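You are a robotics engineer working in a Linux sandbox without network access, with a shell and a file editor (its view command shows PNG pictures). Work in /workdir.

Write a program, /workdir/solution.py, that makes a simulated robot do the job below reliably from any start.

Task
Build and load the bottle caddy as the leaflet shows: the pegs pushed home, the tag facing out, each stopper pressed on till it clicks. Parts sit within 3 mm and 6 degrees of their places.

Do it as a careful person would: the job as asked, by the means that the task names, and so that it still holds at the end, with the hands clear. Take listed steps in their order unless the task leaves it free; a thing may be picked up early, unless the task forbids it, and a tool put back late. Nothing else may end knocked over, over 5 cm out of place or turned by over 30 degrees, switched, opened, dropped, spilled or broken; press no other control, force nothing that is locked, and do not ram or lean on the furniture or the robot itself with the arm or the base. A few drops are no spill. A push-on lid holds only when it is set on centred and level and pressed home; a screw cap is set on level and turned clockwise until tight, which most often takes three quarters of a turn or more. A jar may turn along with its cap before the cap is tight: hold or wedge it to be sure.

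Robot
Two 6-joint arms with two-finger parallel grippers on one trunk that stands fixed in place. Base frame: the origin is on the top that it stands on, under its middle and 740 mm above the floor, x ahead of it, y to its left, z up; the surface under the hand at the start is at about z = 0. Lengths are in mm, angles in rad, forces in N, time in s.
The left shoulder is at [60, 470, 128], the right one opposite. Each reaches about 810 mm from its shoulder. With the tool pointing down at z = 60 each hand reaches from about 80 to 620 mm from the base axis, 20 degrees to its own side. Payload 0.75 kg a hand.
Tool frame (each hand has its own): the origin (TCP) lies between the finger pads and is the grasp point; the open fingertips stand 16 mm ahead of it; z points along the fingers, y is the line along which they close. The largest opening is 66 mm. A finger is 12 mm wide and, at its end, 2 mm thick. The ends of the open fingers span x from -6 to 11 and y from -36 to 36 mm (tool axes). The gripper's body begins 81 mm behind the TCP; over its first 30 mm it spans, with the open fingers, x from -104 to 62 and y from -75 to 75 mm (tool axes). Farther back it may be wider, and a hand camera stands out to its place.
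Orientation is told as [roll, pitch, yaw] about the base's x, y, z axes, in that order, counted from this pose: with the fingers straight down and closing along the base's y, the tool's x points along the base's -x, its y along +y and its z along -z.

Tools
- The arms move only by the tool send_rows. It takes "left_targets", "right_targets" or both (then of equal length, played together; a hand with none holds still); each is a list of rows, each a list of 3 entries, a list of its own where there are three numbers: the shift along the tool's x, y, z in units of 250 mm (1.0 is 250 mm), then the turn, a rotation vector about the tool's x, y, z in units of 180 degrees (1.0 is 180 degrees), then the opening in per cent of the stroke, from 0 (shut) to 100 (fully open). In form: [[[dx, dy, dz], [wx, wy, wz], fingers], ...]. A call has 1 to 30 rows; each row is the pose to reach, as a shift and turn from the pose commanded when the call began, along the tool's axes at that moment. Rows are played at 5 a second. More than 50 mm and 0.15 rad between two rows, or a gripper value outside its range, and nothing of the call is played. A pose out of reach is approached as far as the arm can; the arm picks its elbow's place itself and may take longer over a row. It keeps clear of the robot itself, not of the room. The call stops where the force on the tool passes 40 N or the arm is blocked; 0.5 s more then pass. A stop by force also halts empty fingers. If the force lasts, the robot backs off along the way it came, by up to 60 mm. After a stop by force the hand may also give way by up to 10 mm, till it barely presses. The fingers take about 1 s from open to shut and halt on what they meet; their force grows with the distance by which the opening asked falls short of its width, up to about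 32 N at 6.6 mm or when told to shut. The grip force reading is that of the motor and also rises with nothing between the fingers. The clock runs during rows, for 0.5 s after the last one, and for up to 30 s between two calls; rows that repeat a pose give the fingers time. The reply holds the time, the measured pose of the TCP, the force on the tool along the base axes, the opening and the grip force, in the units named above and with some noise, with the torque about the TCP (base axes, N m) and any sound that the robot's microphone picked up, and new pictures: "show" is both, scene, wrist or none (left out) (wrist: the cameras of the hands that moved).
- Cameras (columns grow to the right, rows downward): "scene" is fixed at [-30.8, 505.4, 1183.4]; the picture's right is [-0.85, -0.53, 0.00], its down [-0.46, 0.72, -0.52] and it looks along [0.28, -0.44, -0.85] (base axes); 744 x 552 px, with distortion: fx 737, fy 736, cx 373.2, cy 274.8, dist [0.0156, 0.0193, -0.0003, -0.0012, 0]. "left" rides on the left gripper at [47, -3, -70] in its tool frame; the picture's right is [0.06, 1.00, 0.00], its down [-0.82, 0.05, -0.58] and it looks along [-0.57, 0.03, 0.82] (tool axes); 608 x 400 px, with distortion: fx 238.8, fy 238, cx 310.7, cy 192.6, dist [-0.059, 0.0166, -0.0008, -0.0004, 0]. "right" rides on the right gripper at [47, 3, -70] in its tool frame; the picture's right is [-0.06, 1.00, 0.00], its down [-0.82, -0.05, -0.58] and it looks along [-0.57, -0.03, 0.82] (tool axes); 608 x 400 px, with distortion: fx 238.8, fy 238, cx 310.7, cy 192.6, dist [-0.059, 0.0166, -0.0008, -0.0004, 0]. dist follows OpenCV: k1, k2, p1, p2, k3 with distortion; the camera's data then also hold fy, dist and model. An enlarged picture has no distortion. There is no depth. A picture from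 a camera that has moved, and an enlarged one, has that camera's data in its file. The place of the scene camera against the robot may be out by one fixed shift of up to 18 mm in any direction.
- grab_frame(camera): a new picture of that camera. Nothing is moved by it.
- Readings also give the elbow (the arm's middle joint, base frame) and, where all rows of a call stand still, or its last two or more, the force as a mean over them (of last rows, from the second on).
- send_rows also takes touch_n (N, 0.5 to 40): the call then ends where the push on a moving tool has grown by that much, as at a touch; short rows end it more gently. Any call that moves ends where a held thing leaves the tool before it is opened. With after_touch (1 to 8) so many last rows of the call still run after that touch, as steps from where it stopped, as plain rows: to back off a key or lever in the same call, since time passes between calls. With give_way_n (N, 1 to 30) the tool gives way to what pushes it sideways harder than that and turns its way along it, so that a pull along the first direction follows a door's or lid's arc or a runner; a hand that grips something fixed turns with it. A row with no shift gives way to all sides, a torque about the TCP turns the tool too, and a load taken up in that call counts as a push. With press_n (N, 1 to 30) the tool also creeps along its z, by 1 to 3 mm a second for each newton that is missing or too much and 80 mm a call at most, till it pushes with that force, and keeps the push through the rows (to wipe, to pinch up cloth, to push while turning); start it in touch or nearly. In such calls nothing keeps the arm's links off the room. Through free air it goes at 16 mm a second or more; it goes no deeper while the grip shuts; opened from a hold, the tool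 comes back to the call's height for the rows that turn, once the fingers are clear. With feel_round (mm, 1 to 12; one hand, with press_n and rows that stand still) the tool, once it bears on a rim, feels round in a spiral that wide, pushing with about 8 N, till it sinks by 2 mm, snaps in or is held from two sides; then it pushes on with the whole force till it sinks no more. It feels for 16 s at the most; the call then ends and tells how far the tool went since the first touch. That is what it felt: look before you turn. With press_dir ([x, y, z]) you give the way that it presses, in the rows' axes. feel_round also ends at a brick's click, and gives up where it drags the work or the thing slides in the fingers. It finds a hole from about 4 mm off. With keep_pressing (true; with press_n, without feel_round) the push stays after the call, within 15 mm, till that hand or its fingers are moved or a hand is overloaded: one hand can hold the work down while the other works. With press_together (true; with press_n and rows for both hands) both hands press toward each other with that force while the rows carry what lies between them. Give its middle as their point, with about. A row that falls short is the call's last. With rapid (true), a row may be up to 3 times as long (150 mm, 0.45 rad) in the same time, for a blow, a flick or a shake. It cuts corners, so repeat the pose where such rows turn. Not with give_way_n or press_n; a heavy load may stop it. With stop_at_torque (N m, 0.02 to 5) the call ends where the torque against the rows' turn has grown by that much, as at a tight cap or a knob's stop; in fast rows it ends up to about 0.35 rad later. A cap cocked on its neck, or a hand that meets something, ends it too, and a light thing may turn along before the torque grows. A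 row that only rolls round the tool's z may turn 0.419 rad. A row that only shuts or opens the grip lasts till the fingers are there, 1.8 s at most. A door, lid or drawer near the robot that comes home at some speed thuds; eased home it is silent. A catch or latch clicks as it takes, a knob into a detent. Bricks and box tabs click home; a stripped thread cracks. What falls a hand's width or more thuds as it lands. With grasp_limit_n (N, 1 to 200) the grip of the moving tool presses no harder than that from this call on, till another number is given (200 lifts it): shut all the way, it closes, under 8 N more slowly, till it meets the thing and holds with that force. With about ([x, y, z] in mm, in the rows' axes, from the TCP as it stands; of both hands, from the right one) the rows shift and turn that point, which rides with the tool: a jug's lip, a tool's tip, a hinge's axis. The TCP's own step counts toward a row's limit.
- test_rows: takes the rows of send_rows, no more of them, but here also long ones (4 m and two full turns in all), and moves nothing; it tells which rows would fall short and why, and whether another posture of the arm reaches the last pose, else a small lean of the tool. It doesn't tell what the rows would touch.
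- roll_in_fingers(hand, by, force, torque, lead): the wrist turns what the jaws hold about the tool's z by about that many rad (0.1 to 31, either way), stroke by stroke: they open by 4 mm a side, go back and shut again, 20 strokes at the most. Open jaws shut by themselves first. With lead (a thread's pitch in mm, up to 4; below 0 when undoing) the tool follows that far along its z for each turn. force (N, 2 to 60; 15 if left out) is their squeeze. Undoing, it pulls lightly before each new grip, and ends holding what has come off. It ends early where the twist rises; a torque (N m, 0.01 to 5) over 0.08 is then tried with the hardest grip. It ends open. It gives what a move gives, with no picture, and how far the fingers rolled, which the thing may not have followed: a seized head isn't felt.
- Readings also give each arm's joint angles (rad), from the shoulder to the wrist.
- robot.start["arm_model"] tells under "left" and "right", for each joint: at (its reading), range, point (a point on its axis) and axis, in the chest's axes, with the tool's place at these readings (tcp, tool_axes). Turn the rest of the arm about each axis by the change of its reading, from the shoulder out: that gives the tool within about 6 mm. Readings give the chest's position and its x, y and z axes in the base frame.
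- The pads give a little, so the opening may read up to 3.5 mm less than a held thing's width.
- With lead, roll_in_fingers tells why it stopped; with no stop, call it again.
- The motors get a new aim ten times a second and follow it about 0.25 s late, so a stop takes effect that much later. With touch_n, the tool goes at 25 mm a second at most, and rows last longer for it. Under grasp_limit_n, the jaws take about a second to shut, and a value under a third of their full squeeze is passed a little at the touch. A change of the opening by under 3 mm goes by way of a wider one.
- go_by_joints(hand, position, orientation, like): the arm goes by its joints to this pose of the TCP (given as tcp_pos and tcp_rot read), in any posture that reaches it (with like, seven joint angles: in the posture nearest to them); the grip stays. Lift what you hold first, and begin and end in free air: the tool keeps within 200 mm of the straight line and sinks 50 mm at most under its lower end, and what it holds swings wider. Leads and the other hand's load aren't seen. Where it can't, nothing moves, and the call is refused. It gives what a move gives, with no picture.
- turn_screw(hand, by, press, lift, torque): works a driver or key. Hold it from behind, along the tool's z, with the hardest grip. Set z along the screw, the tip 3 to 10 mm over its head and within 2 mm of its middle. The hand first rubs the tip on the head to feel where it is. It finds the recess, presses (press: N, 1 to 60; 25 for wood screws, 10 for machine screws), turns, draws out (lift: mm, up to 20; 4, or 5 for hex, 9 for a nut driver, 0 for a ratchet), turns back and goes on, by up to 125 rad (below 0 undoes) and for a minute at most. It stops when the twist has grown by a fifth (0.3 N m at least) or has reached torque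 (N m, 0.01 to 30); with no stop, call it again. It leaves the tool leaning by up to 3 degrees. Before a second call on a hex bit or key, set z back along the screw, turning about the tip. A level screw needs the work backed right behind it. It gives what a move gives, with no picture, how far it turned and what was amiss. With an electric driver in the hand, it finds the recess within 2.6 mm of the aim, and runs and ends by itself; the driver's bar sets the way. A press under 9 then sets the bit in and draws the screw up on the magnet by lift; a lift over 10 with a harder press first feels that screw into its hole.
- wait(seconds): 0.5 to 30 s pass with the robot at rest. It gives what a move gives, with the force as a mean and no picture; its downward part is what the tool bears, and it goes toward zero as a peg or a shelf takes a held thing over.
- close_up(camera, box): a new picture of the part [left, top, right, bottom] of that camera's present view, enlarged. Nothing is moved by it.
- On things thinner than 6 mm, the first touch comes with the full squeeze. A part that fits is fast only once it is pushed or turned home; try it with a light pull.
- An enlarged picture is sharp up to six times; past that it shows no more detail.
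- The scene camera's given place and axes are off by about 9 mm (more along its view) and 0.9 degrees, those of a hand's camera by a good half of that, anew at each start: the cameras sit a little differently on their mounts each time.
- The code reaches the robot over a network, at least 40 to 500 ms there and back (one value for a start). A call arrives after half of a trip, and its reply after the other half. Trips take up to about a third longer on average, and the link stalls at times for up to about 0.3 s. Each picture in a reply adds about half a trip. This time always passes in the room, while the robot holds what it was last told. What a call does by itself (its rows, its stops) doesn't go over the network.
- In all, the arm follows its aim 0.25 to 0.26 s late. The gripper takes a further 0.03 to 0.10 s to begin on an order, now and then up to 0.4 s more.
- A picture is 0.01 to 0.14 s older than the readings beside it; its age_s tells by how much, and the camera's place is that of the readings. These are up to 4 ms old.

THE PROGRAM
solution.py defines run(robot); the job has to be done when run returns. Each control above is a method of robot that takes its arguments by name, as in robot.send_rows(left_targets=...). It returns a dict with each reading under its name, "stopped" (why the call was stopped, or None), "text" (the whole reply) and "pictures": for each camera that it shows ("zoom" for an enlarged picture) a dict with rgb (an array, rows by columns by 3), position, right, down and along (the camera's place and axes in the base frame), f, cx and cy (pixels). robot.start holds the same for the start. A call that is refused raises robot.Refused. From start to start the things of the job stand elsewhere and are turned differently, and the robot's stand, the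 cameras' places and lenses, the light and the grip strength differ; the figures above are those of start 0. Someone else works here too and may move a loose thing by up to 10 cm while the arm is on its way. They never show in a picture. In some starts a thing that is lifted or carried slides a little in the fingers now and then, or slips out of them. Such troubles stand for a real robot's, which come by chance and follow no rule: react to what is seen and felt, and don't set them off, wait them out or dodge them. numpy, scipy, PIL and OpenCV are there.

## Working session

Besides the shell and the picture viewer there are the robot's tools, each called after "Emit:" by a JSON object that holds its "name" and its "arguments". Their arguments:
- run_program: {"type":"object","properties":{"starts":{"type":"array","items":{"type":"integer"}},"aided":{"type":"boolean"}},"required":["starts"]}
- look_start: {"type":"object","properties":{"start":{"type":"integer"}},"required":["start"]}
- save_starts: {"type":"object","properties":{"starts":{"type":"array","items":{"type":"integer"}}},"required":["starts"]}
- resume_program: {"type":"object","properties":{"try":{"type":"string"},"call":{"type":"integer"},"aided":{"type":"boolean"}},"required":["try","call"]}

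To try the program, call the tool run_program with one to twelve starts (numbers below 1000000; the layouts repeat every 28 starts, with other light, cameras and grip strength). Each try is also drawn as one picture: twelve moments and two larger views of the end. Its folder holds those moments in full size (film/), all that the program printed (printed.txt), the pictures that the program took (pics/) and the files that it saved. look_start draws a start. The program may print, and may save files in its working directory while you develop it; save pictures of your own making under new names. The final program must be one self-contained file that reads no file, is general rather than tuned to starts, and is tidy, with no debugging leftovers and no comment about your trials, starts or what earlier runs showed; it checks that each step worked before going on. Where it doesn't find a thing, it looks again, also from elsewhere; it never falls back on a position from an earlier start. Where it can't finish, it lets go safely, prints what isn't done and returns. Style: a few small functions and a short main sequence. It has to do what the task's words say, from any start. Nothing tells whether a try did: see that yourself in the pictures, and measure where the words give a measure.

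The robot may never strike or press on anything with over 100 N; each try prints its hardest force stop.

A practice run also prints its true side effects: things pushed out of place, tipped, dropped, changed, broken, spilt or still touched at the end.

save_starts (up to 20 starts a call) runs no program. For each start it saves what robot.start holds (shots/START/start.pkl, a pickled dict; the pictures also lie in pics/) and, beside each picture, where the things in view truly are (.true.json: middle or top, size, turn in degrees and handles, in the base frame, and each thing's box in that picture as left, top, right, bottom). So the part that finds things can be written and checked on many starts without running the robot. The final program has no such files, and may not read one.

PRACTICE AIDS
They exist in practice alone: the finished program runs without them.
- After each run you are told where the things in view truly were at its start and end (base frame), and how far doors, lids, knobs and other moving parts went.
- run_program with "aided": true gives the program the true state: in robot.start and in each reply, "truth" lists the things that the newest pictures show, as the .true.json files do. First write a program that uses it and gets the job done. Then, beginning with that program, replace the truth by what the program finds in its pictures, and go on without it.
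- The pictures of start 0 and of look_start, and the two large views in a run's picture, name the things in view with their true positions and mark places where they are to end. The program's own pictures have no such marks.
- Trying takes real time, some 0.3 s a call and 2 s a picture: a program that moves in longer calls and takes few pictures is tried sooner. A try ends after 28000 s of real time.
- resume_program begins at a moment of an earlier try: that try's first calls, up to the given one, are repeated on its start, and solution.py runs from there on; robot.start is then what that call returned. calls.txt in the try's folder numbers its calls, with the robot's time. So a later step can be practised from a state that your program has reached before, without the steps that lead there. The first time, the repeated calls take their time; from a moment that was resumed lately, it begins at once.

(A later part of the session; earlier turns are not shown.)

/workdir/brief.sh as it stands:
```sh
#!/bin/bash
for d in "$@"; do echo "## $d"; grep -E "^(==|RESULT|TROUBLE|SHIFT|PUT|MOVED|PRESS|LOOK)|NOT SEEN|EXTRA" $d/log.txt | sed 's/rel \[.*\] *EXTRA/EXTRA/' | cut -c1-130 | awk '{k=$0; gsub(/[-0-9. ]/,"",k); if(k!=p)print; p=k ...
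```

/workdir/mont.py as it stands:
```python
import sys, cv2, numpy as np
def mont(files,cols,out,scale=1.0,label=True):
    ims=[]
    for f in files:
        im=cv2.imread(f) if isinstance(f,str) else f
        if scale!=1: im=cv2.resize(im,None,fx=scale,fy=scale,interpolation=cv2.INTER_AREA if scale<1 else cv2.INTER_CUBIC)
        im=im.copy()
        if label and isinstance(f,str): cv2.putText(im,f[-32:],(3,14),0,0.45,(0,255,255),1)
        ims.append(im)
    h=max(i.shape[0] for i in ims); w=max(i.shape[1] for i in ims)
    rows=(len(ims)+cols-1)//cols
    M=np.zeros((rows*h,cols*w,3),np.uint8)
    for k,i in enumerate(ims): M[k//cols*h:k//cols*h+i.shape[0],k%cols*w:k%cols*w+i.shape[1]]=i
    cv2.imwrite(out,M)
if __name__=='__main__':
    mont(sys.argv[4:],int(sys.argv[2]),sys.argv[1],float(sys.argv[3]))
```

```bash
cd /workdir && cat src/l_plan.py src/m_main.py
```

```text
# ---------------------------------------------------------------- the leaflet's steps, and who does them how

class Kind:
    """How one kind of part is gripped, lifted, fitted and pressed home, and how it may be put down on the way."""

    def __init__(self, width, grips, lift, turns, fit, press_spot, rests=(), release=np.eye(4)):
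        self.width, (self.costs, self.grips), self.lift, self.fit = width, grips, lift, fit
        self.turns = np.array([turn(z=2 * np.pi * k / turns) for k in range(turns)])
        self.press_spot, self.rests, self.release = press_spot, rests, release

    def taking(self, arm, thing, pose, costs):
        """Adds for each grip how awkward it is to take the thing at this pose."""
        costs, picks = costs.copy(), pose @ self.grips
        for tools in (picks, picks @ shift(z=-HOVER), shift(z=self.lift) @ picks):
            left = np.isfinite(costs)
            costs[left] += strain(arm, tools[left], self.width + 18, [thing], least=0)
        return costs

    def placing(self, arm, thing, seat, way, costs, grips=None):
        """Adds for each turn and grip how awkward it is to bring the thing to a seat, from so far away."""
        costs = np.tile(costs, (len(self.turns), 1))
        places = seat @ self.turns[:, None] @ self.release @ (self.grips if grips is None else grips)
        for tools in (shift(*way) @ places, places, places @ shift(z=-40)):
            left = np.isfinite(costs)
            costs[left] += strain(arm, tools[left], self.width + 8, [thing], least=0)
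        return costs


KINDS = {
    DIVIDER: Kind(5.9, grips_at([(x, 57) for x in (-58, -50, 50, 58)], (-45, -35, -25, 25, 35, 45)),
                  34, 2, slot_in, (14, 0, 66)),
    HANDLE: Kind(12, grips_at([(0, 156)], range(-45, 46, 15)), 34, 2, slot_in, (0, 0, 168)),
    PEG: Kind(17.3, grips_at([(-1.5, 1)], (30, 15, 0, -15, -30, -38, -46), frame=inverse(LYING)),
              30, 1, insert_peg, (0, 0, -9), [shift(z=9) @ LYING]),
    TAG: Kind(3.9, grips_at([(0, 57)], range(-60, 61, 15)), 34, 1, slide_tag, (0, 0, 62),
              release=shift(z=3) @ turn(x=2 * DEG)),
    **dict.fromkeys(BOTTLES.values(), Kind(28, grips_at([(0, 161)], (0, 15, 30, 45), ROUND),
                                           25, 12, lower_bottle, (0, 0, 178), [np.eye(4)])),
    **dict.fromkeys(STOPPERS.values(), Kind(27, grips_at([(0, 19)], (0, 15, 30, 45, 135), ROUND),
                                            25, 12, press_stopper, (0, 0, 28), [np.eye(4), shift(z=14) @ LYING]))}


class Step:
    """One part's seat in the caddy, where it starts from on its way in, and from which sides it is best seen."""

    def __init__(self, name, shape, seat, way, sides):
        self.shape, self.kind, self.seat, self.way = shape, KINDS[shape], seat, np.array(way, float)
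        self.name, self.sides, self.part = name, sides, None

    def choices(self, world):
        return [self.part] if self.part else loose(world, self.shape)

    def placing(self, arm, thing, caddy, costs, grips=None):
        return self.kind.placing(arm, thing, caddy.pose @ self.seat, caddy.pose[:3, :3] @ self.way, costs, grips)


COMPARTMENTS = [(-35, 35, GREEN, WHITE), (35, 35, BROWN, YELLOW), (-35, -35, BROWN, YELLOW), (35, -35, GREEN, WHITE)]
BUILDING = [Step("divider", DIVIDER, on_table(0, 0, np.pi / 2, 8), (0, 0, 85),
                 [(x, y, 1.5) for x in (1, -1) for y in (1, -1)]),
            Step("handle", HANDLE, shift(z=8), (0, 0, 108), [(0, 1, 0.8), (0, -1, 0.8)]),
            *(Step("peg", PEG, turn(z=np.arccos(-x)) @ shift(-87, 0, 68) @ LYING, (58 * x, 0, 0),
                   [(0.2 * x, y, 1) for y in (1, -1, 0)]) for x in (-1, 1)),
            Step("tag", TAG, shift(0, -79.6, 22), (0, -15, 61), [(0.6, -1, 0.8), (-0.6, -1, 0.8)])]
PEGS = BUILDING[2:4]
LOADING = [Step("bottle", BOTTLES[glass], shift(x, y, 8), (0, 0.8 * y, 108), [(0, y, 30), (x, y, 40)])
           for x, y, glass, _ in COMPARTMENTS]
CLOSING = [Step("stopper", STOPPERS[cap], shift(x, y, 176.5), (0, 0, 60), [(0, y, 20), (x, y, 28), (x, 0, 20)])
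           for x, y, _, cap in COMPARTMENTS]
AWKWARD = 4.5


def loose(world, *shapes):
    return [thing for thing in world.all(*shapes) if thing.parent in (None, *world.all(STAND))]


def farthest_first(steps, arm, caddy):
    return sorted(steps, key=lambda step: -norm((caddy.pose @ step.seat - arm.shoulder)[:3, 3]))


def best_take(arms, step, caddy):
    """The cost, arm, part and grip that do the step best in one go."""
    options = []
    for arm, thing in itertools.product(arms, step.choices(arms[0].world)):
        costs = step.placing(arm, thing, caddy, step.kind.taking(arm, thing, thing.pose, step.kind.costs)).min(0)
        options.append((costs.min(), arm, thing, step.kind.grips[costs.argmin()]))
    return cheapest(options)


def effort(arms, step, caddy):
    """About how awkward the step is as things stand, if its part may be put down on the way."""
    kind = step.kind
    if not kind.rests:
        return best_take(arms, step, caddy)[0]
    placing = min(step.placing(arm, None, caddy, kind.costs).min() for arm in arms)
    return 1 + placing + min(kind.taking(arm, thing, thing.pose, kind.costs).min() if np.isfinite(placing) else 0
                             for arm in arms for thing in step.choices(arm.world)) / 3


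def free_spots(world, thing, count):
    """Places on the table with room around them."""
    spots = np.c_[CHANCE.uniform((60, -420), (520, 420), (1500, 2)), np.full(1500, 10)]
    room = np.min([gaps(other, spots) for other in world.things if other not in (world.room, thing)], axis=0)
    spots = spots[room > 38 + thing.shape.bounds[1, 0]]
    return spots[np.argsort(norm(spots - thing.middle, axis=1) * CHANCE.uniform(size=len(spots)))[:count]]


def best_move(arms, thing, rating):
    """The cost, arm, thing, grip and resting pose that move a thing to where it is rated best."""
    kind, options = KINDS[thing.shape], []
    takes = {arm: kind.taking(arm, thing, thing.pose, kind.costs / 2) for arm in arms}
    spots = free_spots(arms[0].world, thing, 150 if len(kind.turns) == 1 else 40)
    for spot, rest in itertools.product(spots, kind.rests) if np.isfinite(list(takes.values())).any() else ():
        pose = on_table(*spot[:2], CHANCE.uniform(-np.pi, np.pi)) @ rest
        then = rating(pose)
        for arm in arms:
            if then + takes[arm].min() / 3 < cheapest(options)[0]:
                costs = kind.placing(arm, thing, pose, 35 * UP, takes[arm])
                spin, grip = np.unravel_index(costs.argmin(), costs.shape)
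                options.append((then + costs.min() / 3, arm, thing, kind.grips[grip], pose @ kind.turns[spin]))
    return cheapest(options)


def best_relay(arms, step, caddy):
    """The move that best makes a part ready for the step."""
    onward = {arm: step.placing(arm, None, caddy, step.kind.costs).min(0) for arm in arms}

    def rating(thing, pose):
        return min(step.kind.taking(arm, thing, pose, onward[arm]).min() for arm in arms)

    return cheapest(best_move(arms, thing, partial(rating, thing)) for thing in step.choices(arms[0].world))


def best_clearing(arms, step, caddy):
    """The move that best takes a bottle out of the step's way."""
    def rating(bottle, pose):
        home, bottle.local = bottle.local, pose
        kind = KINDS[bottle.shape]
        cost = effort(arms, step, caddy) + min(kind.taking(arm, bottle, pose, kind.costs).min() for arm in arms)
        bottle.local = home
        return cost + np.exp(1 - gaps(caddy, pose[None, :3, 3])[0] / 80)

    return cheapest(best_move(arms, bottle, partial(rating, bottle))
                    for bottle in loose(arms[0].world, *BOTTLES.values())
                    if rating(bottle, on_table(350, -700)) < AWKWARD)


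def put_down(arm, pose):
    """Set the held thing on the table."""
    thing = arm.load
    arm.travel(shift(z=35) @ pose @ inverse(thing.local), 0.6)
    view_from_aside(arm.partner, thing.corners)
    check_load(arm, arm.partner.zoom(thing.corners, 25))
    arm.glide(shift(z=8) @ pose @ inverse(thing.local), 35)
    with arm.in_touch():
        arm.glide(shift(z=-1) @ pose @ inverse(thing.local), 12)
    let_go(arm, back=HOVER)
    arm.world.place(thing, pose, (3, 3, 0.3, 0.3, 0.3, 4))


def set_aside(arm):
    """Put the held thing down on a free place."""
    thing, kind = arm.load, KINDS[arm.load.shape]
    poses = [on_table(*spot[:2], CHANCE.uniform(-np.pi, np.pi)) @ rest
             for spot in free_spots(arm.world, thing, 80) for rest in kind.rests or [np.eye(4)]]
    costs = np.array([kind.placing(arm, thing, pose, 35 * UP, np.zeros(1), inverse(thing.local)[None])[:, 0]
                      for pose in poses])
    best, spin = np.unravel_index(costs.argmin(), costs.shape)
    put_down(arm, poses[best] @ kind.turns[spin])


WALL_GRIPS = [(width, grips_at([(x, top - 12) for x in spots], range(-45, 46, 15), frame=turn(z=yaw) @ shift(y=out)))
              for width, top, out, spots, yaws in ((13.9, 86, 71, (-62, -45, -22, 22, 45, 62), (-np.pi / 2, np.pi / 2)),
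                                                   (9.9, 60, 72, (-40, -18, 18, 40), (0, np.pi))) for yaw in yaws]


def caddy_path(start, move):
    return np.array([shift(*move[:2] * share) @ start @ turn(z=move[2] * share) for share in np.linspace(0, 1, 9)])


def best_drag(arms, caddy, path):
    """The cost, arm, grip and wall thickness with which the caddy is best drawn along a path."""
    options = []
    for arm, (width, (costs, grips)) in itertools.product(arms, WALL_GRIPS):
        costs = costs.copy()
        for caddy.local, back in ((path[-1], 0), (path[-1], HOVER), (path[4], 0), (path[0], HOVER), (path[0], 0)):
            left = np.isfinite(costs)
            costs[left] += strain(arm, caddy.pose @ grips[left] @ shift(z=-back), width + 18, least=0)
        rolls = arm.postures(path[:, None] @ grips)[..., 5]
        costs[abs(np.diff(rolls, axis=0)).max(0) > 1] = np.inf
        options.append((costs.min(), arm, grips[costs.argmin()], width))
    return cheapest(options)


def best_shift(arms, step, caddy):
    """The cost, arm, grip, wall thickness and move that bring the step's seat within easy reach."""
    world, start, options = arms[0].world, caddy.local, []
    outline = np.concatenate([apply(inverse(start) @ thing.pose, thing.shape.points[::3])
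                              for thing in world.family(caddy)])
    others = [thing for thing in world.things if thing not in (world.room, *world.family(caddy))]
    for size in np.linspace(0.6, 3, 160):
        move = size * unit(CHANCE.normal(size=3)) * (40, 40, 26 * DEG)
        path = caddy_path(start, move)
        room = np.min([gaps(thing, np.array([apply(pose, outline) for pose in path])).min(1) for thing in others], 0)
        if size > cheapest(options)[0] - 2.5:
            break
        if room.min() > min(12, room[0] - 1):
            caddy.local = path[-1]
            cost = size + effort(arms, step, caddy)
            if cost < cheapest(options)[0]:
                toil, *how = best_drag(arms, caddy, path)
                options.append((cost + toil / 4, *how, move))
    caddy.local = start
    return cheapest(options)


def shift_caddy(caddy, arm, grip, width, move):
    """Draw the caddy over the table by one of its walls."""
    take(arm, caddy, grip, width, 0)
    path, held = caddy_path(levelled(caddy.pose), move), caddy.local
    arm.world.place(caddy, path[0], ADRIFT)
    with arm.in_touch():
        arm.follow(list(path[1:] @ inverse(held)), pace=0.2)
        arm.world.place(caddy, levelled(arm.pose @ held), (10, 10, 0.2, 0.1, 0.1, 7))
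        arm.open(width + 18)
    arm.glide(arm.pose @ shift(z=-HOVER), 50)
    look_at(arm, caddy)


# ---------------------------------------------------------------- doing and checking the steps

SEATED = (0.5, 0.5, 0.2, 0.4, 0.4, 0.3)


def fetch(arms, step, caddy):
    """Take a part for the step; where no hand could bring it in, first move the part, a bottle or the caddy."""
    for _ in range(5):
        check_table(arms)
        direct = best_take(arms, step, caddy)
        move = best_relay(arms, step, caddy) if direct[0] > AWKWARD - 1 else (np.inf,)
        shove = np.inf,
        if min(direct[0], move[0]) > AWKWARD:
            move = cheapest([move, best_clearing(arms, step, caddy)])
        if min(direct[0], move[0]) > AWKWARD:
            shove = best_shift(arms, step, caddy)
        if shove[0] - 1 < min(direct[0], move[0]):
            shift_caddy(caddy, *shove[1:])
        elif move[0] < direct[0]:
            _, arm, thing, grip, pose = move
            take(arm, thing, grip, KINDS[thing.shape].width, KINDS[thing.shape].lift)
            put_down(arm, pose)
        elif np.isfinite(direct[0]):
            take(*direct[1:], step.kind.width, step.kind.lift)
            return direct[1]
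    raise Trouble("no hand can bring the part to its place")


def bring_in(arm, step, caddy):
    """Carry the held part to the caddy, fit it and let go."""
    thing = step.part = arm.load
    costs = step.placing(arm, thing, caddy, np.zeros(1), inverse(thing.local)[None])[:, 0]
    starts = caddy.pose @ shift(*step.way) @ step.seat @ step.kind.turns @ inverse(thing.local)
    best = np.argmin(np.minimum(costs, 10 - joint_room(arm.postures(starts))))
    park(arm.partner)
    arm.travel(starts[best], 0.6)
    arm.world.observe(arm.zoom(caddy.corners, 20), caddy, 0, NUDGED)
    arm.heard.clear()
    step.kind.fit(arm, thing, caddy, step.seat @ step.kind.turns[best])
    if arm.load:
        let_go(arm, caddy)


def measure(arms, step, caddy, fresh=False):
    """Look at a part that was let go of; its pose as seen from its seat."""
    thing, world = step.part, arms[0].world
    seat = inverse(caddy.pose) @ stopper_seat(world, caddy.pose @ step.seat) if step in CLOSING else step.seat
    seat = max(seat @ step.kind.turns, key=lambda pose: np.trace(pose[:3, :3].T @ thing.local[:3, :3]))
    start = thing.local if step in LOADING else seat @ shift(z=(inverse(seat) @ thing.local)[2, 3])
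    world.place(thing, start, SEATED, caddy)
    spot = apply(thing.pose, [step.kind.press_spot])
    for arm, move in itertools.product(arms, (True,) if fresh else (False, True)):
        if move:
            park(arm.partner)
            view_from_aside(arm, spot, sides_of(caddy, step.sides))
        view = arm.zoom(thing.corners, 45)
        if ((move or gaps(thing, view.pose[None, :3, 3])[0] > 170 and view.shows(view.project(spot)).all())
                and world.observe(view, caddy, 0, NUDGED, SHOVED)
                and world.observe(view, thing, (1, 1, 4, 1, 1, 1), (3, 3, 15, 8, 8, 3), axes=thing.pose)):
            return inverse(seat) @ thing.local
    raise Trouble(f"the {thing.name} isn't seen in its place")


def press_down(arms, step, caddy):
    """Press a part home with one hand's fingertips."""
    spot = apply(step.part.pose, step.kind.press_spot)
    cost, arm, tool = cheapest(best_poke(arm, spot, -UP) for arm in arms)
    if cost == np.inf:
        raise Trouble(f"no hand reaches the {step.part.name} to press on it")
    tool = inverse(caddy.pose) @ tool
    park(arm.partner)
    fingertips_to(arm, caddy, tool, -UP)
    arm.heard.clear()
    push([(arm, caddy.pose @ tool, -UP)], 29 if step in CLOSING else 16, (step.part.local - step.seat)[2, 3] + 7,
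         partial(clicked, arm))
    arm.glide(shift(z=35) @ arm.pose, 50)
    return arm


def press_pegs(arms, caddy):
    """Push both pegs home at once, one hand against the other."""
    pegs = [peg for peg in arms[0].world.all(PEG) if peg.parent is caddy]
    plans = [[best_poke(arm, apply(peg.pose, (2, 0, -9)), peg.pose[:3, 2]) for arm, peg in zip(order, pegs)]
             for order in (arms, arms[::-1])]
    cost, plan = cheapest((plan[0][0] + plan[1][0], plan) for plan in plans)
    if cost == np.inf:
        raise Trouble("the hands don't reach both pegs")
    pushes = [(arm, inverse(caddy.pose) @ tool, peg.local[:3, 2]) for (_, arm, tool), peg in zip(plan, pegs)]
    park(pushes[1][0])
    for arm, tool, way in pushes:
        fingertips_to(arm, caddy, tool, way)
    push([(arm, caddy.pose @ tool, caddy.pose[:3, :3] @ way) for arm, tool, way in pushes], most=16, beyond=22)
    for arm, tool, way in pushes:
        arm.glide(caddy.pose @ shift(*-35 * way) @ tool, 40)
    for step in PEGS:
        step.part.local = step.seat
    arms[0].world.loosen(caddy, NUDGED)


def push_pegs_home(arms, caddy):
    for _ in range(3):
        press_pegs(arms, caddy)
        if all(measure(arms, step, caddy)[2, 3] > -1.5 for step in PEGS):
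            return
    raise Trouble("the pegs don't go home")


def see_seated(arms, step, caddy):
    """Check that a part sits in its place, and press it home if it stands too high; its pose from its seat."""
    for _ in range(3):
        offset = measure(arms[::-1], step, caddy)
        if clicked(arms[0]) and offset[2, 3] < 3 if step in CLOSING else offset[2, 3] < 2 or step in PEGS:
            return offset
        arm = press_down(arms, step, caddy)
        arms = [arm, arm.partner]
    raise Trouble(f"the {step.part.name} doesn't go home")


def recover(arm, step, caddy, regrip):
    """After trouble: draw the hand back, look for what it has lost, and put down what it shouldn't keep."""
    thing = arm.load
    if thing and arm.width < KINDS[thing.shape].width / 2 - 0.5:
        arm.world.place(thing, levelled(thing.pose), ADRIFT)
    if not arm.anchored:
        arm.anchor()
    if not arm.load and arm.opening < arm.width + 2:
        arm.open(arm.width + 16)
    if arm.room(arm.joints, load=arm.load and (thing.shape, thing.local), partner=False) < 12:
        way = caddy.pose[:3, :3] @ step.way if arm.load is step.part else 50 * UP
        arm.glide(shift(*0.8 * way) @ arm.pose if arm.load else arm.pose @ shift(z=-50), 30)
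    if thing and not arm.load:
        arm.open(STROKE)
        look_for(arm, thing)
    elif thing and KINDS[thing.shape].rests and (regrip or thing is not step.part):
        set_aside(arm)


def do_step(arms, step, caddy):
    """Bring one part to its place and see that it sits there, trying again after trouble."""
    arm = arms[0]
    for attempt in range(7):
        try:
            for hand in arms if attempt else ():
                recover(hand, step, caddy, regrip=attempt % 2 == 0)
            if step.part is None or step.part.parent is not caddy:
                arm = arm if arm.load else fetch(arms, step, caddy)
                bring_in(arm, step, caddy)
            offset = see_seated([arm, arm.partner], step, caddy)
            if step is PEGS[-1]:
                push_pegs_home(arms, caddy)
            elif step in BUILDING and step not in PEGS:
                arm.world.place(step.part, step.part.local @ inverse(offset), SEATED, caddy)
            return
        except (Trouble, arm.robot.Refused) as trouble:
            print(f"{step.name}: {trouble}")
    raise Trouble("too many attempts went wrong")


def wake(robot):
    """The two arms, raised and drawn in."""
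    world = World()
    arms = [Arm(robot, side, world) for side in ("left", "right")]
    arms[0].partner, arms[1].partner = arms[::-1]
    for arm in arms:
        arm.anchor()
        arm.glide(arm.shoulder @ shift(*380 * unit((arm.pose - arm.shoulder)[:2, 3]), 200) @ DOWN, 200)
    for arm in arms:
        park(arm)
    return arms


def retire(arms):
    """Put down what is still held and take the hands out of the way."""
    for arm in sorted(arms, key=lambda arm: arm.load is None) * 2:
        with suppress(Trouble, arm.robot.Refused):
            if arm.load:
                set_aside(arm)
            park(arm)


def run(robot):
    arms, steps = wake(robot), BUILDING + LOADING + CLOSING
    try:
        take_stock(arms)
        caddy, = arms[0].world.all(CADDY)
        steps = BUILDING + farthest_first(LOADING, arms[1], caddy) + farthest_first(CLOSING, arms[1], caddy)
        while steps:
            do_step(arms, steps[0], caddy)
            steps.pop(0)
    except (Trouble, Lost, robot.Refused) as reason:
        print(f"Stopped, as {reason}. Not done: {', '.join(step.name for step in steps)}.")
    retire(arms)
```

```bash
cd /workdir && cat src/h_find.py dev/m_common.py dev/m_all.py dev/base.py
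```

```text
# ---------------------------------------------------------------- finding things by their colours

TINTS = np.array([[(-25, -12, -5), (14, 12, 5)], [(-20, 42, -20), (35, 95, -4)], [(-50, 68, -45), (5, 150, -16)],
                  [(-48, 38, -3), (5, 90, 10)], [(-48, 17, -6), (-5, 38, 3)], [(-40, 35, 13), (20, 120, 60)],
                  [(-18, 30, -60), (35, 140, -14)], [(-7, 17, -10), (40, 53, 2)], [(-48, 38, -3), (-8, 85, 10)],
                  [(-48, 20, -50), (-5, 45, -7)], [(-32, 48, -20), (30, 100, -4)]]) / 100
ROOM_COLOURS = [colour for colour in range(len(COLOURS)) if colour not in BOTTLES]
WAYS = np.array([(turn(z=2.4 * k) @ turn(y=np.arccos(1 - (k + 0.5) / 60)))[:3, 2] for k in range(120)])
LYING = turn(y=np.pi / 2)
TURNED = np.array([turn(z=2.4 * k) for k in range(60)])
RESTS = {PEG: TURNED @ shift(z=9) @ LYING, LEAFLET_FOOT: [turn(z=yaw * DEG) for yaw in range(-102, -77, 4)],
         **dict.fromkeys(STOPPERS.values(), TURNED @ (20 * [np.eye(4), shift(z=28) @ DOWN, shift(z=14) @ LYING]))}
SPOTTED = (5, 5, 0.2, 0.1, 0.1, 6)


def within_table(spots, margin=0):
    return (abs(spots[..., 0] - 305) < 375 - margin) & (abs(spots[..., 1]) < 600 - margin)


def covered(view, pixels):
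    blank = np.zeros_like(view.free)
    return cv2.fillConvexPoly(blank, cv2.convexHull(pixels.astype(np.int32)), 1) if len(pixels) else blank


def colour_votes(view):
    """How each pixel speaks for a thing that would show each colour there; the table's blue is the standard."""
    tints = tint(view.soft)
    spots = view.at_height(np.dstack(np.indices(view.free.shape)[::-1]), 0)
    near = within_table(spots) & (view.free > 0)
    table = tints[near] if near.any() else tints[0]
    tints = (tints - np.median(table[table[:, 1] <= np.percentile(table[:, 1], 35)], axis=0))[:, :, None]
    fits = ((tints > TINTS[:, 0]) & (tints < TINTS[:, 1])).all(3)
    blue = np.argwhere(ndimage.binary_opening(fits[..., TABLE] & near, iterations=3))
    votes = fits.astype(np.int8) * 2 - fits[..., TABLE, None] - ~ndimage.maximum_filter(fits, (5, 5, 1))
    votes[..., TABLE] = -4 * ~fits[..., TABLE]
    votes[..., ROOM_COLOURS] *= (covered(view, blue[:, ::-1]) | within_table(spots, 100))[..., None] > 0
    return votes * (view.free[..., None] > 0)


def unexplained(view, known):
    """A view's colour votes without those that known things account for."""
    if view.votes is None:
        view.votes = colour_votes(view)
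    votes = view.votes.copy()
    for thing in known:
        points = apply(thing.pose, thing.shape.edges(np.zeros(3))[0])
        pixels = view.project(points[apply(inverse(view.pose), points)[:, 2] > 20])
        rows, columns = np.nonzero(cv2.dilate(covered(view, pixels), np.ones((5, 5))))
        own = (view.votes[rows, columns][:, thing.shape.colours] > 0).any(1)
        votes[rows[own], columns[own]] = votes[rows, columns, TABLE] = 0
        votes[rows, columns] += votes[rows, columns] == -1
    return votes


class Sketch:
    """A thing with what is on it, as points of its colours and of the table round it, seen from all sides."""

    def __init__(self, family):
        corners = apply(inverse(family[0].pose), np.concatenate([thing.corners for thing in family]))
        self.middle, self.sizes = (corners.min(0) + corners.max(0)) / 2, np.ptp(corners, axis=0)
        self.power = 1 if family[0].shape is LEAFLET_FOOT else 3
        self.points, self.colours = (np.array(column) for column in zip(*(self.from_side(family, way) for way in WAYS)))

    def from_side(self, family, way):
        across, pose, cell = unit(np.cross(way, UP)), family[0].pose, norm(self.sizes) / 30 + 0.2
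        grid = (np.indices((37, 37)).reshape(2, -1).T - 18) * cell
        eye, rays = self.middle + 500 * way, grid @ [across, np.cross(way, across)] - 500 * way
        depth, colours = cast_things(family, apply(pose, eye), rays @ pose[:3, :3].T)
        off, nearest = ndimage.distance_transform_edt(np.isinf(depth).reshape(37, 37), return_indices=True)
        points = eye + rays * depth.reshape(37, 37)[tuple(nearest)].reshape(-1, 1)
        shares = np.isfinite(depth) / np.sqrt(np.bincount(colours)[colours])
        picks = np.r_[np.searchsorted(np.cumsum(shares), np.linspace(0.004, 0.996, 120) * shares.sum()),
                      CHANCE.choice(np.flatnonzero(abs(off - 1.6 - 3 / cell) < 0.7), 40)]
        return points[picks], colours[picks]

    def scores(self, view, votes, poses):
        """For each pose, the mean vote of the pixels that the points fall on."""
        seen = inverse(view.pose) @ poses
        spin, origin = seen[:, :3, :3], seen[:, None, :3, 3]
        sides = ((-origin @ spin - self.middle)[:, 0] @ WAYS.T).argmax(1)
        local = self.points[sides] @ np.swapaxes(spin, 1, 2) + origin
        pixels = view.centre + 0.5 + view.f * local[..., :2] / np.maximum(local[..., 2:], 1e-3)
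        pixels = np.clip(pixels, 0, np.array(view.free.shape[::-1]) - 1).astype(int)
        return votes[pixels[..., 1], pixels[..., 0], self.colours[sides]].sum(1) / 240

    def climb(self, polls, poses):
        """The pose near one of these that suits the views' votes best, and how well it does."""
        for scale in (1, 0.8, 0.6, 0.4, 0.3, 0.15, 0):
            merits = sum(np.maximum(self.scores(view, votes, poses), -0.4) ** self.power for view, votes in polls)
            poses = np.resize(poses[np.argsort(-merits)[:20]], (300, 4, 4))
            steps = CHANCE.normal(size=(len(poses), 3)) * scale * (np.arange(len(poses)) > 0)[:, None]
            middles = poses[:, :2, :3] @ self.middle + poses[:, :2, 3] + steps[:, :2] * np.median(self.sizes) / 7
            poses[:, :3, :3] = Rotation.from_rotvec(steps[:, 2:] * min(0.16, 25 / norm(self.sizes)) * UP).as_matrix() @ poses[:, :3, :3]
            poses[:, :2, 3] = middles - poses[:, :2, :3] @ self.middle
        return poses[0], merits.max()

    def seeds(self, view, votes, rests, known):
        """Poses on the table, not behind known things, that put the thing over pixels of its colours."""
        pixels = [np.argwhere(votes[..., colour] > 0)[:, ::-1] for colour in np.unique(self.colours)]
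        pixels = np.concatenate([CHANCE.permutation(found)[:400] for found in pixels])
        spots = view.at_height(pixels, CHANCE.uniform(0, 2 * apply(rests[0], self.middle)[2], (len(pixels), 1)))
        spots = spots[within_table(spots) & (view.cast(pixels, known)[0] > apply(inverse(view.pose), spots)[:, 2] + 15)]
        return np.array([shift(*(spot - apply(rest, self.middle))[:2]) @ rest
                         for spot, rest in zip(spots, itertools.cycle(rests))])


def find(world, views, family):
    """Look in the views for a thing with what is on it, and enter it in the world; tells whether it was found."""
    thing, sketch = family[0], Sketch(family)
    known = [other for other in world.things if other not in (world.room, *family)]
    polls = [(view, unexplained(view.recalled(), known)) for view in views]
    seeds = [sketch.seeds(view, votes, RESTS.get(thing.shape, TURNED), known) for view, votes in polls]
    guesses = [sketch.climb([poll], poses)[0] for poll, poses in zip(polls, seeds) if len(poses)]
    pose, merit = sketch.climb(polls, np.array(guesses)) if guesses else (None, 0)
    if merit < 0.15:
        return False
    world.place(thing, pose, SPOTTED)
    world.things += [part for part in family if part not in world.things]
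    scores = np.array([sketch.scores(view, votes, pose[None])[0] for view, votes in polls])
    for k, part in itertools.product(np.argsort(-scores)[:(scores > 0.1).sum()], family):
        world.observe(views[k].recalled(), part)
    return True


def kit(world):
    """The things to look for, the large ones first, each with what is on it."""
    stand, foot = Thing("stand", STAND, np.eye(4)), Thing("leaflet", LEAFLET_FOOT, np.eye(4))
    boards = [world.loosen(Thing(name, shape, shift(0, y, 8), stand), (1.5, 0.7, 0.2, 1.5, 0.2, 0.5))
              for name, shape, y in (("handle", HANDLE, 50), ("divider", DIVIDER, -5), ("tag", TAG, -55))]
    small = (2 * [("green bottle", BOTTLES[GREEN]), ("brown bottle", BOTTLES[BROWN])] + [("block", STRIP)]
             + 2 * [("peg", PEG)] + 2 * [("white stopper", STOPPERS[WHITE])] + 2 * [("yellow stopper", STOPPERS[YELLOW])])
    return [[stand] + boards, [Thing("caddy", CADDY, np.eye(4))],
            [foot, Thing("leaflet", LEAFLET, turn(x=-28 * DEG), foot)],
            *([Thing(name, shape, np.eye(4))] for name, shape in small)]


def face_holder(world, views, caddy, former):
    """Of the caddy's four sides, take for the tag's the one on which the views show most brass."""
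    def brass(pose):
        caddy.local, count = pose, 0
        for view in views:
            pixels = view.recalled().project(apply(pose, CADDY.points[CADDY.points[:, 1] < -78]))
            pixels = np.round(pixels[view.shows(pixels)]).astype(int)
            columns, rows = pixels[view.cast(pixels, world.things)[1] == BRASS].T
            count += (view.votes[rows, columns, BRASS] > 0).sum()
        return count + 5 * pose[:3, 0] @ former[:3, 0]

    world.place(caddy, max([caddy.local @ turn(z=k * np.pi / 2) for k in range(4)], key=brass), SPOTTED)


def overhead_view(arms):
    """A picture of the fixed camera, without what the arms hide."""
    world, view = arms[0].world, View(arms[0].robot.grab_frame(camera="scene")["pictures"]["scene"])
    view.camera = world.overhead = world.overhead or world.loosen(Frame(view.told), (12, 12, 18, 1, 1, 1))
    for arm in arms:
        arm.mask(view.recalled())
    return view


def search(arms, views, family, tries=6):
    """Find a thing, looking again where the views so far show least, and first near where it was."""
    world, thing, former = arms[0].world, family[0], family[0].pose
    for attempt in range(tries + 1):
        found = find(world, views, family)
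        if found and thing.shape is CADDY:
            face_holder(world, views, thing, former)
        for arm in arms:
            arm.note(arm.reply)
        if found or attempt == tries:
            return found
        spots = CHANCE.uniform((0, -540, 5), (610, 540, 5), (600, 3))
        others = [other for other in world.things if other not in (world.room, *family)]
        spots = spots[np.min([gaps(other, spots) for other in others], axis=0) > 12]
        seen = norm(spots - former[:3, 3], axis=1) / 60 * (thing in world.things)
        for view in views:
            rays = spots - view.pose[:3, 3]
            in_sight = view.shows(view.project(spots)) & (cast_things(others, view.pose[:3, 3], rays)[0] > 1)
            seen += in_sight * 2 * view.f / norm(rays, axis=1)
        arm = min(arms, key=lambda arm: norm(arm.shoulder[:3, 3] - spots[seen.argmin()]))
        with suppress(Trouble):
            park(arm.partner)
            view_from_aside(arm, spots[seen.argmin(), None], [UP], 420, 0.8)
        views.append(arm.view(arm.robot.grab_frame(camera=arm.side)["pictures"][arm.side]))


def look_for(arm, thing):
    """Find a thing that isn't where it was."""
    arms, thing = [arm, arm.partner], thing.parent or thing
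    views = [overhead_view(arms), arm.view(arm.robot.grab_frame(camera=arm.side)["pictures"][arm.side])]
    if not search(arms, views, arm.world.family(thing)):
        raise Lost(f"the {thing.name} can't be found")


def check_table(arms):
    """Look for each thing in whose place the fixed camera sees the bare table."""
    world, view = arms[0].world, overhead_view(arms)
    bare = colour_votes(view)[..., RED] == -2
    for thing in world.all(CADDY, STAND, STRIP, PEG, *BOTTLES.values(), *STOPPERS.values()):
        points = apply(thing.pose, thing.shape.edges(np.zeros(3))[0])
        pixels = view.project(points - 4 * unit(points - thing.middle))
        columns, rows = np.round(pixels[view.shows(pixels)]).astype(int).T
        if thing.parent is None and bare[rows, columns].sum() > (0.6 if thing.shape is PEG else 0.3) * len(points):
            look_for(min(arms, key=lambda arm: norm(arm.pose[:3, 3] - thing.middle)), thing)


def take_stock(arms):
    """Look the table over, find everything on it, and learn the errors of arms and cameras on the way."""
    world, views = arms[0].world, []
    for arm in arms:
        pictures = survey(arm)
        arm.find_fingers(pictures)
        views += [arm.view(picture) for picture in pictures]
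        arm.note(arm.reply)
    views.append(overhead_view(arms))
    families = kit(world)
    doubts = world.cover.copy()
    for family in families:
        needed = family[0].shape not in (STRIP, LEAFLET_FOOT)
        if not search(arms, views, family, 8 if needed else 1) and needed:
            raise Lost(f"a {family[0].name} can't be found")
    world.cover = np.pad(doubts, (0, len(world.cover) - len(doubts)))
    things = [thing for family in families for thing in family if thing in world.things]
    for thing in things:
        world.loosen(thing, 0 if thing.parent else SPOTTED)
    for view, thing in itertools.product(views[3:] + views[:3], things):
        world.observe(view.recalled(), thing)
    for arm in arms:
        arm.note(arm.reply)
    world.room.local = shift(max(640, *(thing.corners[:, 0].max() + 50 * (thing.shape in KINDS) for thing in things)))
MERIT=[0]
def _climb(s,*a,real=Sketch.climb):
    r=real(s,*a); MERIT[0]=r[1]; return r
Sketch.climb=_climb
def errors(w,TT):
    out=[]
    for t in w.things[5:]:
        C=[o for o in TT if o.shape is t.shape]
        if not C: continue
        o=min(C,key=lambda o:norm(o.middle-t.middle)); a=np.arccos(np.clip(o.pose[:3,2]@t.pose[:3,2],-1,1))/DEG if len(t.shape.profile) else norm(tw(inverse(o.pose)@t.pose)[3:])
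        out.append((t.name,norm(o.middle-t.middle),a))
    return out
def spy_on(robot):
    obs=World.observe; play=Arm.play; settle=Arm.settle; match=World.match; N=[0,None,False]; M=[]; K=set(robot.start)|{'truth'}
    def rel(w,t):
        if not(isinstance(t.parent,Arm) and hasattr(w,'seat')) or t.shape is CADDY or not w.all(CADDY): return ''
        D=inverse(w.all(CADDY)[0].pose@w.seat)@t.pose
        return 'rel %s'%tw(max(D@KINDS[t.shape].turns,key=np.trace)).round(1)
    def matched(w,v,t,*a,**k):
        m=match(w,v,t,*a,**k); M.append((m,tw(inverse(t.pose)@m.found.pose))); return m
    def observe(w,v,t,*a,**k):
        M.clear(); ok=obs(w,v,t,*a,**k); m,d=max(M,key=lambda x:x[0].share)
        if getattr(v,'quiet',0): return ok
        if N[1] is not v: N[0]+=1; N[1]=v; v.seen=[]
        v.seen.append(t); snap('%03d'%N[0],v,v.seen,w)
        say(f'o{N[0]} c{robot.n} {t.name[-7:]}',*[f'{x.share:.2f}' for x,_ in M],f'/{m.count} s{getattr(m,"surprise",0):.1f}',d.round(1),'' if ok else 'NOT SEEN',rel(w,t)); return ok
    def played(a,*x,**k):
        r=play(a,*x,**k)
        if set(r)-K: say('KEYS',{q:r[q] for q in set(r)-K}); K.update(r)
        extra=[l for l in r['text'].split('\n') if not l.startswith(('left_','right_','chest','time_s','left joints','right joints','picture','stops so'))]
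        if extra or a.touching and not N[2]: say(f'c{robot.n} F',np.round(r[a.side+'_wrist_force']),rel(a.world,a.load) if a.load else '',*['EXTRA '+e[:150] for e in extra]); pickle.dump((robot.n,a.side,a.aim,a.joints,a.sag,r.get(a.side+'_mean force')),open('touch.pkl','ab'))
        return r
    def settled(a,*x,**k):
        n=robot.n; N[2]=True; e=settle(a,*x,**k); N[2]=False; say(f'settle {e:.1f} in {robot.n-n}'); return e
    World.observe=observe; World.match=matched; Arm.play=played; Arm.settle=settled
    def told(name,show):
        f=globals()[name]
        def g(*a,**k): say(name.upper(),*show(*a)); return f(*a,**k)
        globals()[name]=g
    ms=measure
    def measured(a,st,c,**k):
        D=ms(a,st,c,**k); say('RESULT',st.part.name,tw(D).round(1),a[0].heard,a[1].heard); return D
    globals()['measure']=measured
    told('press_down',lambda *a:()); told('press_pegs',lambda *a:()); told('set_aside',lambda *a:()); told('look_for',lambda a,t:(t.name,t.middle.round(),'c%d'%robot.n))
    told('put_down',lambda a,p:(a.side,a.load.name,p[:3,3].round(),p[2,2]))
    told('take',lambda a,t,*r:(a.side,t.name,t.middle.round(),'c%d'%robot.n))
    told('shift_caddy',lambda c,a,g,wd,m:(a.side,g[:3,3].round(),(m/[1,1,DEG]).round()))
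_run,_do,_stock,_survey,_ov,_print=run,do_step,take_stock,survey,overhead_view,print
def print(*a,**k):
    if not k: say('TROUBLE',*a)
    _print(*a,**k)
def run(robot):
    global do_step,take_stock,survey,overhead_view
    robot=Counted(robot); P=[]; N=[0]
    def survey(a): P.append(_survey(a)); return P[-1]
    def overhead_view(arms):
        v=_ov(arms)
        if P: pickle.dump(({**robot.start,'parked':1,'pictures':{**robot.start['pictures'],**robot.last['pictures']}},*P,[]),open('survey.pkl','wb')); P.clear()
        return v
    def take_stock(arms):
        real=find
        def f(w,v,fam): ok=real(w,v,fam); say('found' if ok else 'LOOK not found',fam[0].name,fam[0].middle.round(),'%.2f'%MERIT[0],len(v)); return ok
        globals()['find']=f; _stock(arms); pickle.dump([(t.name,t.pose,t.middle) for t in arms[0].world.things],open('stock.pkl','wb')); spy_on(robot)
        if globals().get('ONLY_STOCK'): raise Lost('only stock')
    def do_step(arms,st,c):
        say('==',N[0],st.name,robot.n,'cpu %.0f'%time.process_time()); arms[0].world.seat=st.seat; save(f'step{N[0]}',robot,(arms,[s.part for s in BUILDING+LOADING+CLOSING])); N[0]+=1
        _do(arms,st,c)
    _run(robot); say('== end',robot.n,'cpu %.0f'%time.process_time())
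import glob,os,pickle,json,sys
os.environ.setdefault('OPENBLAS_NUM_THREADS','1')
for _f in sorted(glob.glob('/workdir/src/*.py')):
    exec(compile(open(_f).read(),_f,'exec'),globals())
#DEV
import os,pickle,json,sys,time
np.set_printoptions(precision=2,suppress=True,linewidth=200)
sys.path.insert(0,'/workdir')
from mont import mont
def loadpic(f):
    p=json.load(open(f[:-4]+'.json')); p={k:(np.array(v) if isinstance(v,list) else v) for k,v in p.items()}
    p['rgb']=cv2.imread(f)[:,:,::-1].copy(); return p
def truth(s):
    T={}
    for c in ['scene','left','right']:
        for t in json.load(open(f'/workdir/shots/{s}/pics/000_{c}.true.json'))['things']:
            T[(t['name'],tuple(t['centre']))]=t
    return list(T.values())
def tw(T):
    t=to_twist(T); t[3:]/=DEG; return t
def overlay(view,things,others=None,k=1,txt=''):
    im=cv2.resize(view.rgb[:,:,::-1],None,fx=k,fy=k,interpolation=cv2.INTER_CUBIC)
    for t in things:
        P,u,n,ch=visible_edges(view,t,things if others is None else others)
        for p,c in zip(u,ch.any(1)):
            x,y=np.round((p+.5)*k-.5).astype(int); im[y:y+1+(k>1.5),x:x+1+(k>1.5)]=(0,255,0) if c else (255,0,255)
    cv2.putText(im,txt,(3,14),0,0.5,(0,255,255),1)
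    return im
def darkmask(v):
    g=cv2.GaussianBlur(v.rgb.astype(np.float32),(0,0),1.5)
    m=((g.max(2)<75)&(g[...,0]<g[...,2]+6)).astype(np.uint8)
    m=cv2.morphologyEx(m,cv2.MORPH_OPEN,np.ones((5,5)))
    v.free[cv2.dilate(m,np.ones((11,11)))>0]=0
def thing_of(t):
    n=t['name']; x,y,z=t['centre']; P=on_table(x,y,t['yaw']*DEG,t['foot_top_z'][0])
    if n=='bottle caddy': return Thing(n,CADDY,P@shift(y=3.8))
    if n=='cross divider': return Thing(n,DIVIDER,P@turn(z=-np.pi/2))
    if n=='locking peg': return Thing(n,PEG,P@shift(-12.5,0,9)@turn(y=np.pi/2))
    if 'small' in n: return Thing(n,BOTTLES[BROWN if 'brown' in n else GREEN],P)
    if n.endswith('stopper'): return Thing(n,STOPPERS[YELLOW if 'yel' in n else WHITE],P@shift(z=28)@turn(x=np.pi) if t['tilt']>150 else P)
    S={'handle board':HANDLE,'chalk tag':TAG,'slotted board stand':STAND,'stopper block':STRIP}.get(n)
    return S and Thing(n,S,P)
def rectify(v,F,x0,x1,y0,y1,k):
    X,Y=np.meshgrid(np.arange(x0,x1,1/k),np.arange(y1,y0,-1/k))
    im=v.sample(v.project(apply(F,np.dstack([X,Y,0*X])))).clip(0,255)[:,:,::-1]
    im=(255*(im/255)**0.7).astype(np.uint8).copy()
    st=10 if k<8 else 2
    for x in range(x0-x0%st,x1,st):
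        for y in range(y0-y0%st,y1+1,st): cv2.circle(im,(round((x-x0)*k),round((y1-y)*k)),1 if x%(5*st)==0 or y%(5*st)==0 else 0,(0,255,255) if x*y else (0,0,255),-1)
    return im
def readpose(r,h):
    M=shift(*r[h+'_tcp_pos']); M[:3,:3]=Rotation.from_euler('xyz',r[h+'_tcp_rot']).as_matrix(); return M@DOWN
def true_things(T):
    out=[x for x in map(thing_of,T) if x]
    for t in T:
        if t['name']=='leaflet': out.append(Thing('leaflet',LEAFLET,on_table(*t['centre'][:2],t['yaw']*DEG)@shift(y=-95)@turn(x=-28*DEG)))
    return out
class Counted:
    def __init__(s,r,n=0): s.r=r; s.n=n; s.start=r.start; s.Refused=r.Refused; s.last=r.start
    def __getattr__(s,k):
        f=getattr(s.r,k)
        def g(**a):
            s.n+=1; s.last=f(**a); return s.last
        return g
def _ids():
    G=globals(); D={k:v for k,v in G.items() if isinstance(v,(Shape,Thing)) and k.isupper() or isinstance(v,type) and v.__module__==Shape.__module__ or type(v)==type(_ids) and v.__module__==Shape.__module__}
    D.update({f'B{k}':v for k,v in BOTTLES.items()}); D.update({f'S{k}':v for k,v in STOPPERS.items()}); return D
def save(name,robot,obj):
    D={id(v):k for k,v in _ids().items()}; D[id(robot)]='robot'
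    class P(pickle.Pickler):
        def persistent_id(s,o): return D.get(id(o))
    with open(f'{name}.ck','wb') as f: P(f).dump((robot.n,obj))
    open('ck.txt','a').write(f'{name} {robot.n}\n')
def load(path,robot):
    D=_ids(); D['robot']=robot
    class U(pickle.Unpickler):
        def persistent_load(s,k): return D[k]
    n,obj=U(open(path,'rb')).load()
    if robot is not None: robot.n=n
    return obj
def say(*a): print(*[' '.join(str(x).split()) for x in a],file=open('log.txt','a'))
def snap(name,view,things,world):
    im=overlay(view,things,world.things,1,name); im[cv2.Canny(view.free*255,1,2)>0]=(0,255,255); cv2.imwrite(f'o_{name}.png',im,[cv2.IMWRITE_PNG_COMPRESSION,1])
```

```bash
cd /workdir && ls runs | tail -8; ./brief.sh runs/018_start28 runs/018_start34; rm -f v/a.png; python3 mont.py v/a.png 2 1 runs/018_start34/o_001.png runs/018_start34/o_002.png; head -20 runs/018_start34/log.txt | tail -5; sed -n 17,30p runs/018_start34/log.txt
```

```text
017_start30
017_start49
017_start57
017_start69
018_start28
018_start32
018_start33
018_start34
## runs/018_start28
== 0 divider 23 cpu 42
RESULT divider [-0.7 -0.1 -0.4 -0.1 0.1 0. ] [] []
== 1 handle 56 cpu 46
RESULT handle [-0.3 -0.1 0.3 0.1 -0.1 -0.1] [] []
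== 2 peg 93 cpu 49
SHIFT_CADDY right [-71. 59. 85.] [-12. -22. -11.]
PUT_DOWN left peg [133. 29. 9.] 6.123233995736766e-17
RESULT peg [ 1.1 0.6 -3.9 1.7 -1.2 -0.5] [] []
== 3 peg 178 cpu 60
o48 c214 peg 0.00 0.00 0.00 /0 s0.0 [0. 0. 0. 0. 0. 0.] NOT SEEN rel [-0.3 1. -5.3 -0.5 -0.2 0.2]
RESULT peg [ 0.8 0.8 -5.5 0.6 -2. -0.2] [] []
PRESS_PEGS
RESULT peg [ 0.8 0.9 0.5 0.7 -1. 0.1] [] []
== 4 tag 247 cpu 66
SHIFT_CADDY right [-71. 59. 85.] [-25. 15. 19.]
o57 c264 tag 0.93 0.91 0.87 /115 s6.0 [-0.8 0.3 0. 2. 0.4 0.5] NOT SEEN 
LOOK_FOR tag [290. 212. 38.] c264
o58 c266 stand 0.48 /380 s1.1 [ 5.1 0.9 -0.6 -0.3 -0. 0.6] NOT SEEN 
TROUBLE tag: the tag was not where it had been
RESULT tag [-0.2 -0.2 0.1 1. -0.1 0.4] [] []
== 5 bottle 296 cpu 75
o71 c315 bottle 0.06 0.22 0.21 /190 s1.5 [-4.5 16.5 -5. 5.2 1.4 0.4] NOT SEEN rel [ -4.5 -32.6 108.5 -0.5 0.4 -0.7]
TROUBLE bottle: the right arm can't reach there
TROUBLE Stopped, as too many attempts went wrong. Not done: bottle, bottle, bottle, bottle, stopper, stopper, stopper, stopper.
PUT_DOWN right green bottle [ 214. -207. 0.] 1.0
== end 337 cpu 80
## runs/018_start34
== 0 divider 23 cpu 43
SHIFT_CADDY left [-71. 59. 85.] [-10. -15. -15.]
o1 c27 caddy 0.37 0.37 0.37 /370 s3.1 [ 1.5 -0.2 -2.9 0.1 0.1 0.2] NOT SEEN 
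LOOK_FOR caddy [378. 53. 43.] c27
TROUBLE divider: the caddy was not where it had been
SHIFT_CADDY left [-71. 59. 85.] [ 21. -17. -4.]
o4 c35 caddy 0.38 0.36 0.38 /368 s4.4 [ 1.7 0.6 -2.3 0.1 -0. -0. ] NOT SEEN 
LOOK_FOR caddy [377. 52. 43.] c35
TROUBLE divider: the caddy was not where it had been
SHIFT_CADDY left [-71. 59. 85.] [ 15. -26. -11.]
o7 c43 caddy 0.36 0.37 0.36 /368 s2.9 [ 1.5 0.7 -1.3 0.2 0. -0.2] NOT SEEN 
LOOK_FOR caddy [377. 52. 43.] c43
TROUBLE divider: the caddy was not where it had been
SHIFT_CADDY left [-71. 59. 85.] [ 2. -12. -15.]
o10 c51 caddy 0.37 0.37 0.37 /367 s2.9 [ 1.4 1. -1.1 0.3 0.2 -0.2] NOT SEEN 
LOOK_FOR caddy [377. 52. 43.] c51
o11 c53 caddy 0.37 /367 s4.2 [-1.2 4.7 -1.7 0.2 0.4 -0.7] NOT SEEN 
TROUBLE divider: the caddy was not where it had been
SHIFT_CADDY left [-71. 59. 85.] [ -9. -11. -18.]
o13 c59 caddy 0.37 0.36 0.37 /371 s2.7 [-0.8 4.6 -1.3 0.2 0.2 -0.7] NOT SEEN 
LOOK_FOR caddy [379. 48. 43.] c59
TROUBLE divider: the caddy was not where it had been
SHIFT_CADDY left [-71. 59. 85.] [ -7. -15. -17.]
o16 c67 caddy 0.35 0.37 0.36 /364 s3.7 [ 1.3 0.8 -1.8 0.1 0.2 -0.1] NOT SEEN 
LOOK_FOR caddy [378. 52. 43.] c67
TROUBLE divider: the caddy was not where it had been
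SHIFT_CADDY left [-71. 59. 85.] [ 16. -15. -9.]
o19 c75 caddy 0.36 0.36 0.35 /361 s2.3 [ 1.6 0.9 -0.9 0.2 0.2 -0.2] NOT SEEN 
LOOK_FOR caddy [378. 52. 43.] c75
TROUBLE divider: the caddy was not where it had been
TROUBLE Stopped, as too many attempts went wrong. Not done: divider, handle, peg, peg, tag, bottle, bottle, bottle, bottle, stoppe
== end 78 cpu 75
SHIFT_CADDY left [-71. 59. 85.] [-10. -15. -15.]
TAKE left caddy [378. 53. 43.] c24
KEYS {"left joints allow a turn about the tool's z of": [2.269, -3.84]}
KEYS {'right_mean force': [1.4, 0.16, 0.66], 'left_mean force': [0.49, -1.45, 4.0]}
o1 c27 caddy 0.37 0.37 0.37 /370 s3.1 [ 1.5 -0.2 -2.9 0.1 0.1 0.2] NOT SEEN 
TAKE left caddy [378. 53. 43.] c24
KEYS {"left joints allow a turn about the tool's z of": [2.269, -3.84]}
KEYS {'right_mean force': [1.4, 0.16, 0.66], 'left_mean force': [0.49, -1.45, 4.0]}
o1 c27 caddy 0.37 0.37 0.37 /370 s3.1 [ 1.5 -0.2 -2.9 0.1 0.1 0.2] NOT SEEN 
LOOK_FOR caddy [378. 53. 43.] c27
o2 c29 caddy 0.84 /389 s0.7 [ 1. 0.7 -0.7 0.2 -0. -0.9]  
o3 c29 caddy 0.88 /337 s1.4 [ 0.6 1.5 -0.3 0.1 0. 0.1]  
found caddy [382. 56. 43.] 0.47 2
TROUBLE divider: the caddy was not where it had been
KEYS {"right joints allow a turn about the tool's z of": [2.967, -2.967]}
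SHIFT_CADDY left [-71. 59. 85.] [ 21. -17. -4.]
TAKE left caddy [377. 52. 43.] c32
o4 c35 caddy 0.38 0.36 0.38 /368 s4.4 [ 1.7 0.6 -2.3 0.1 -0. -0. ] NOT SEEN 
LOOK_FOR caddy [377. 52. 43.] c35
```

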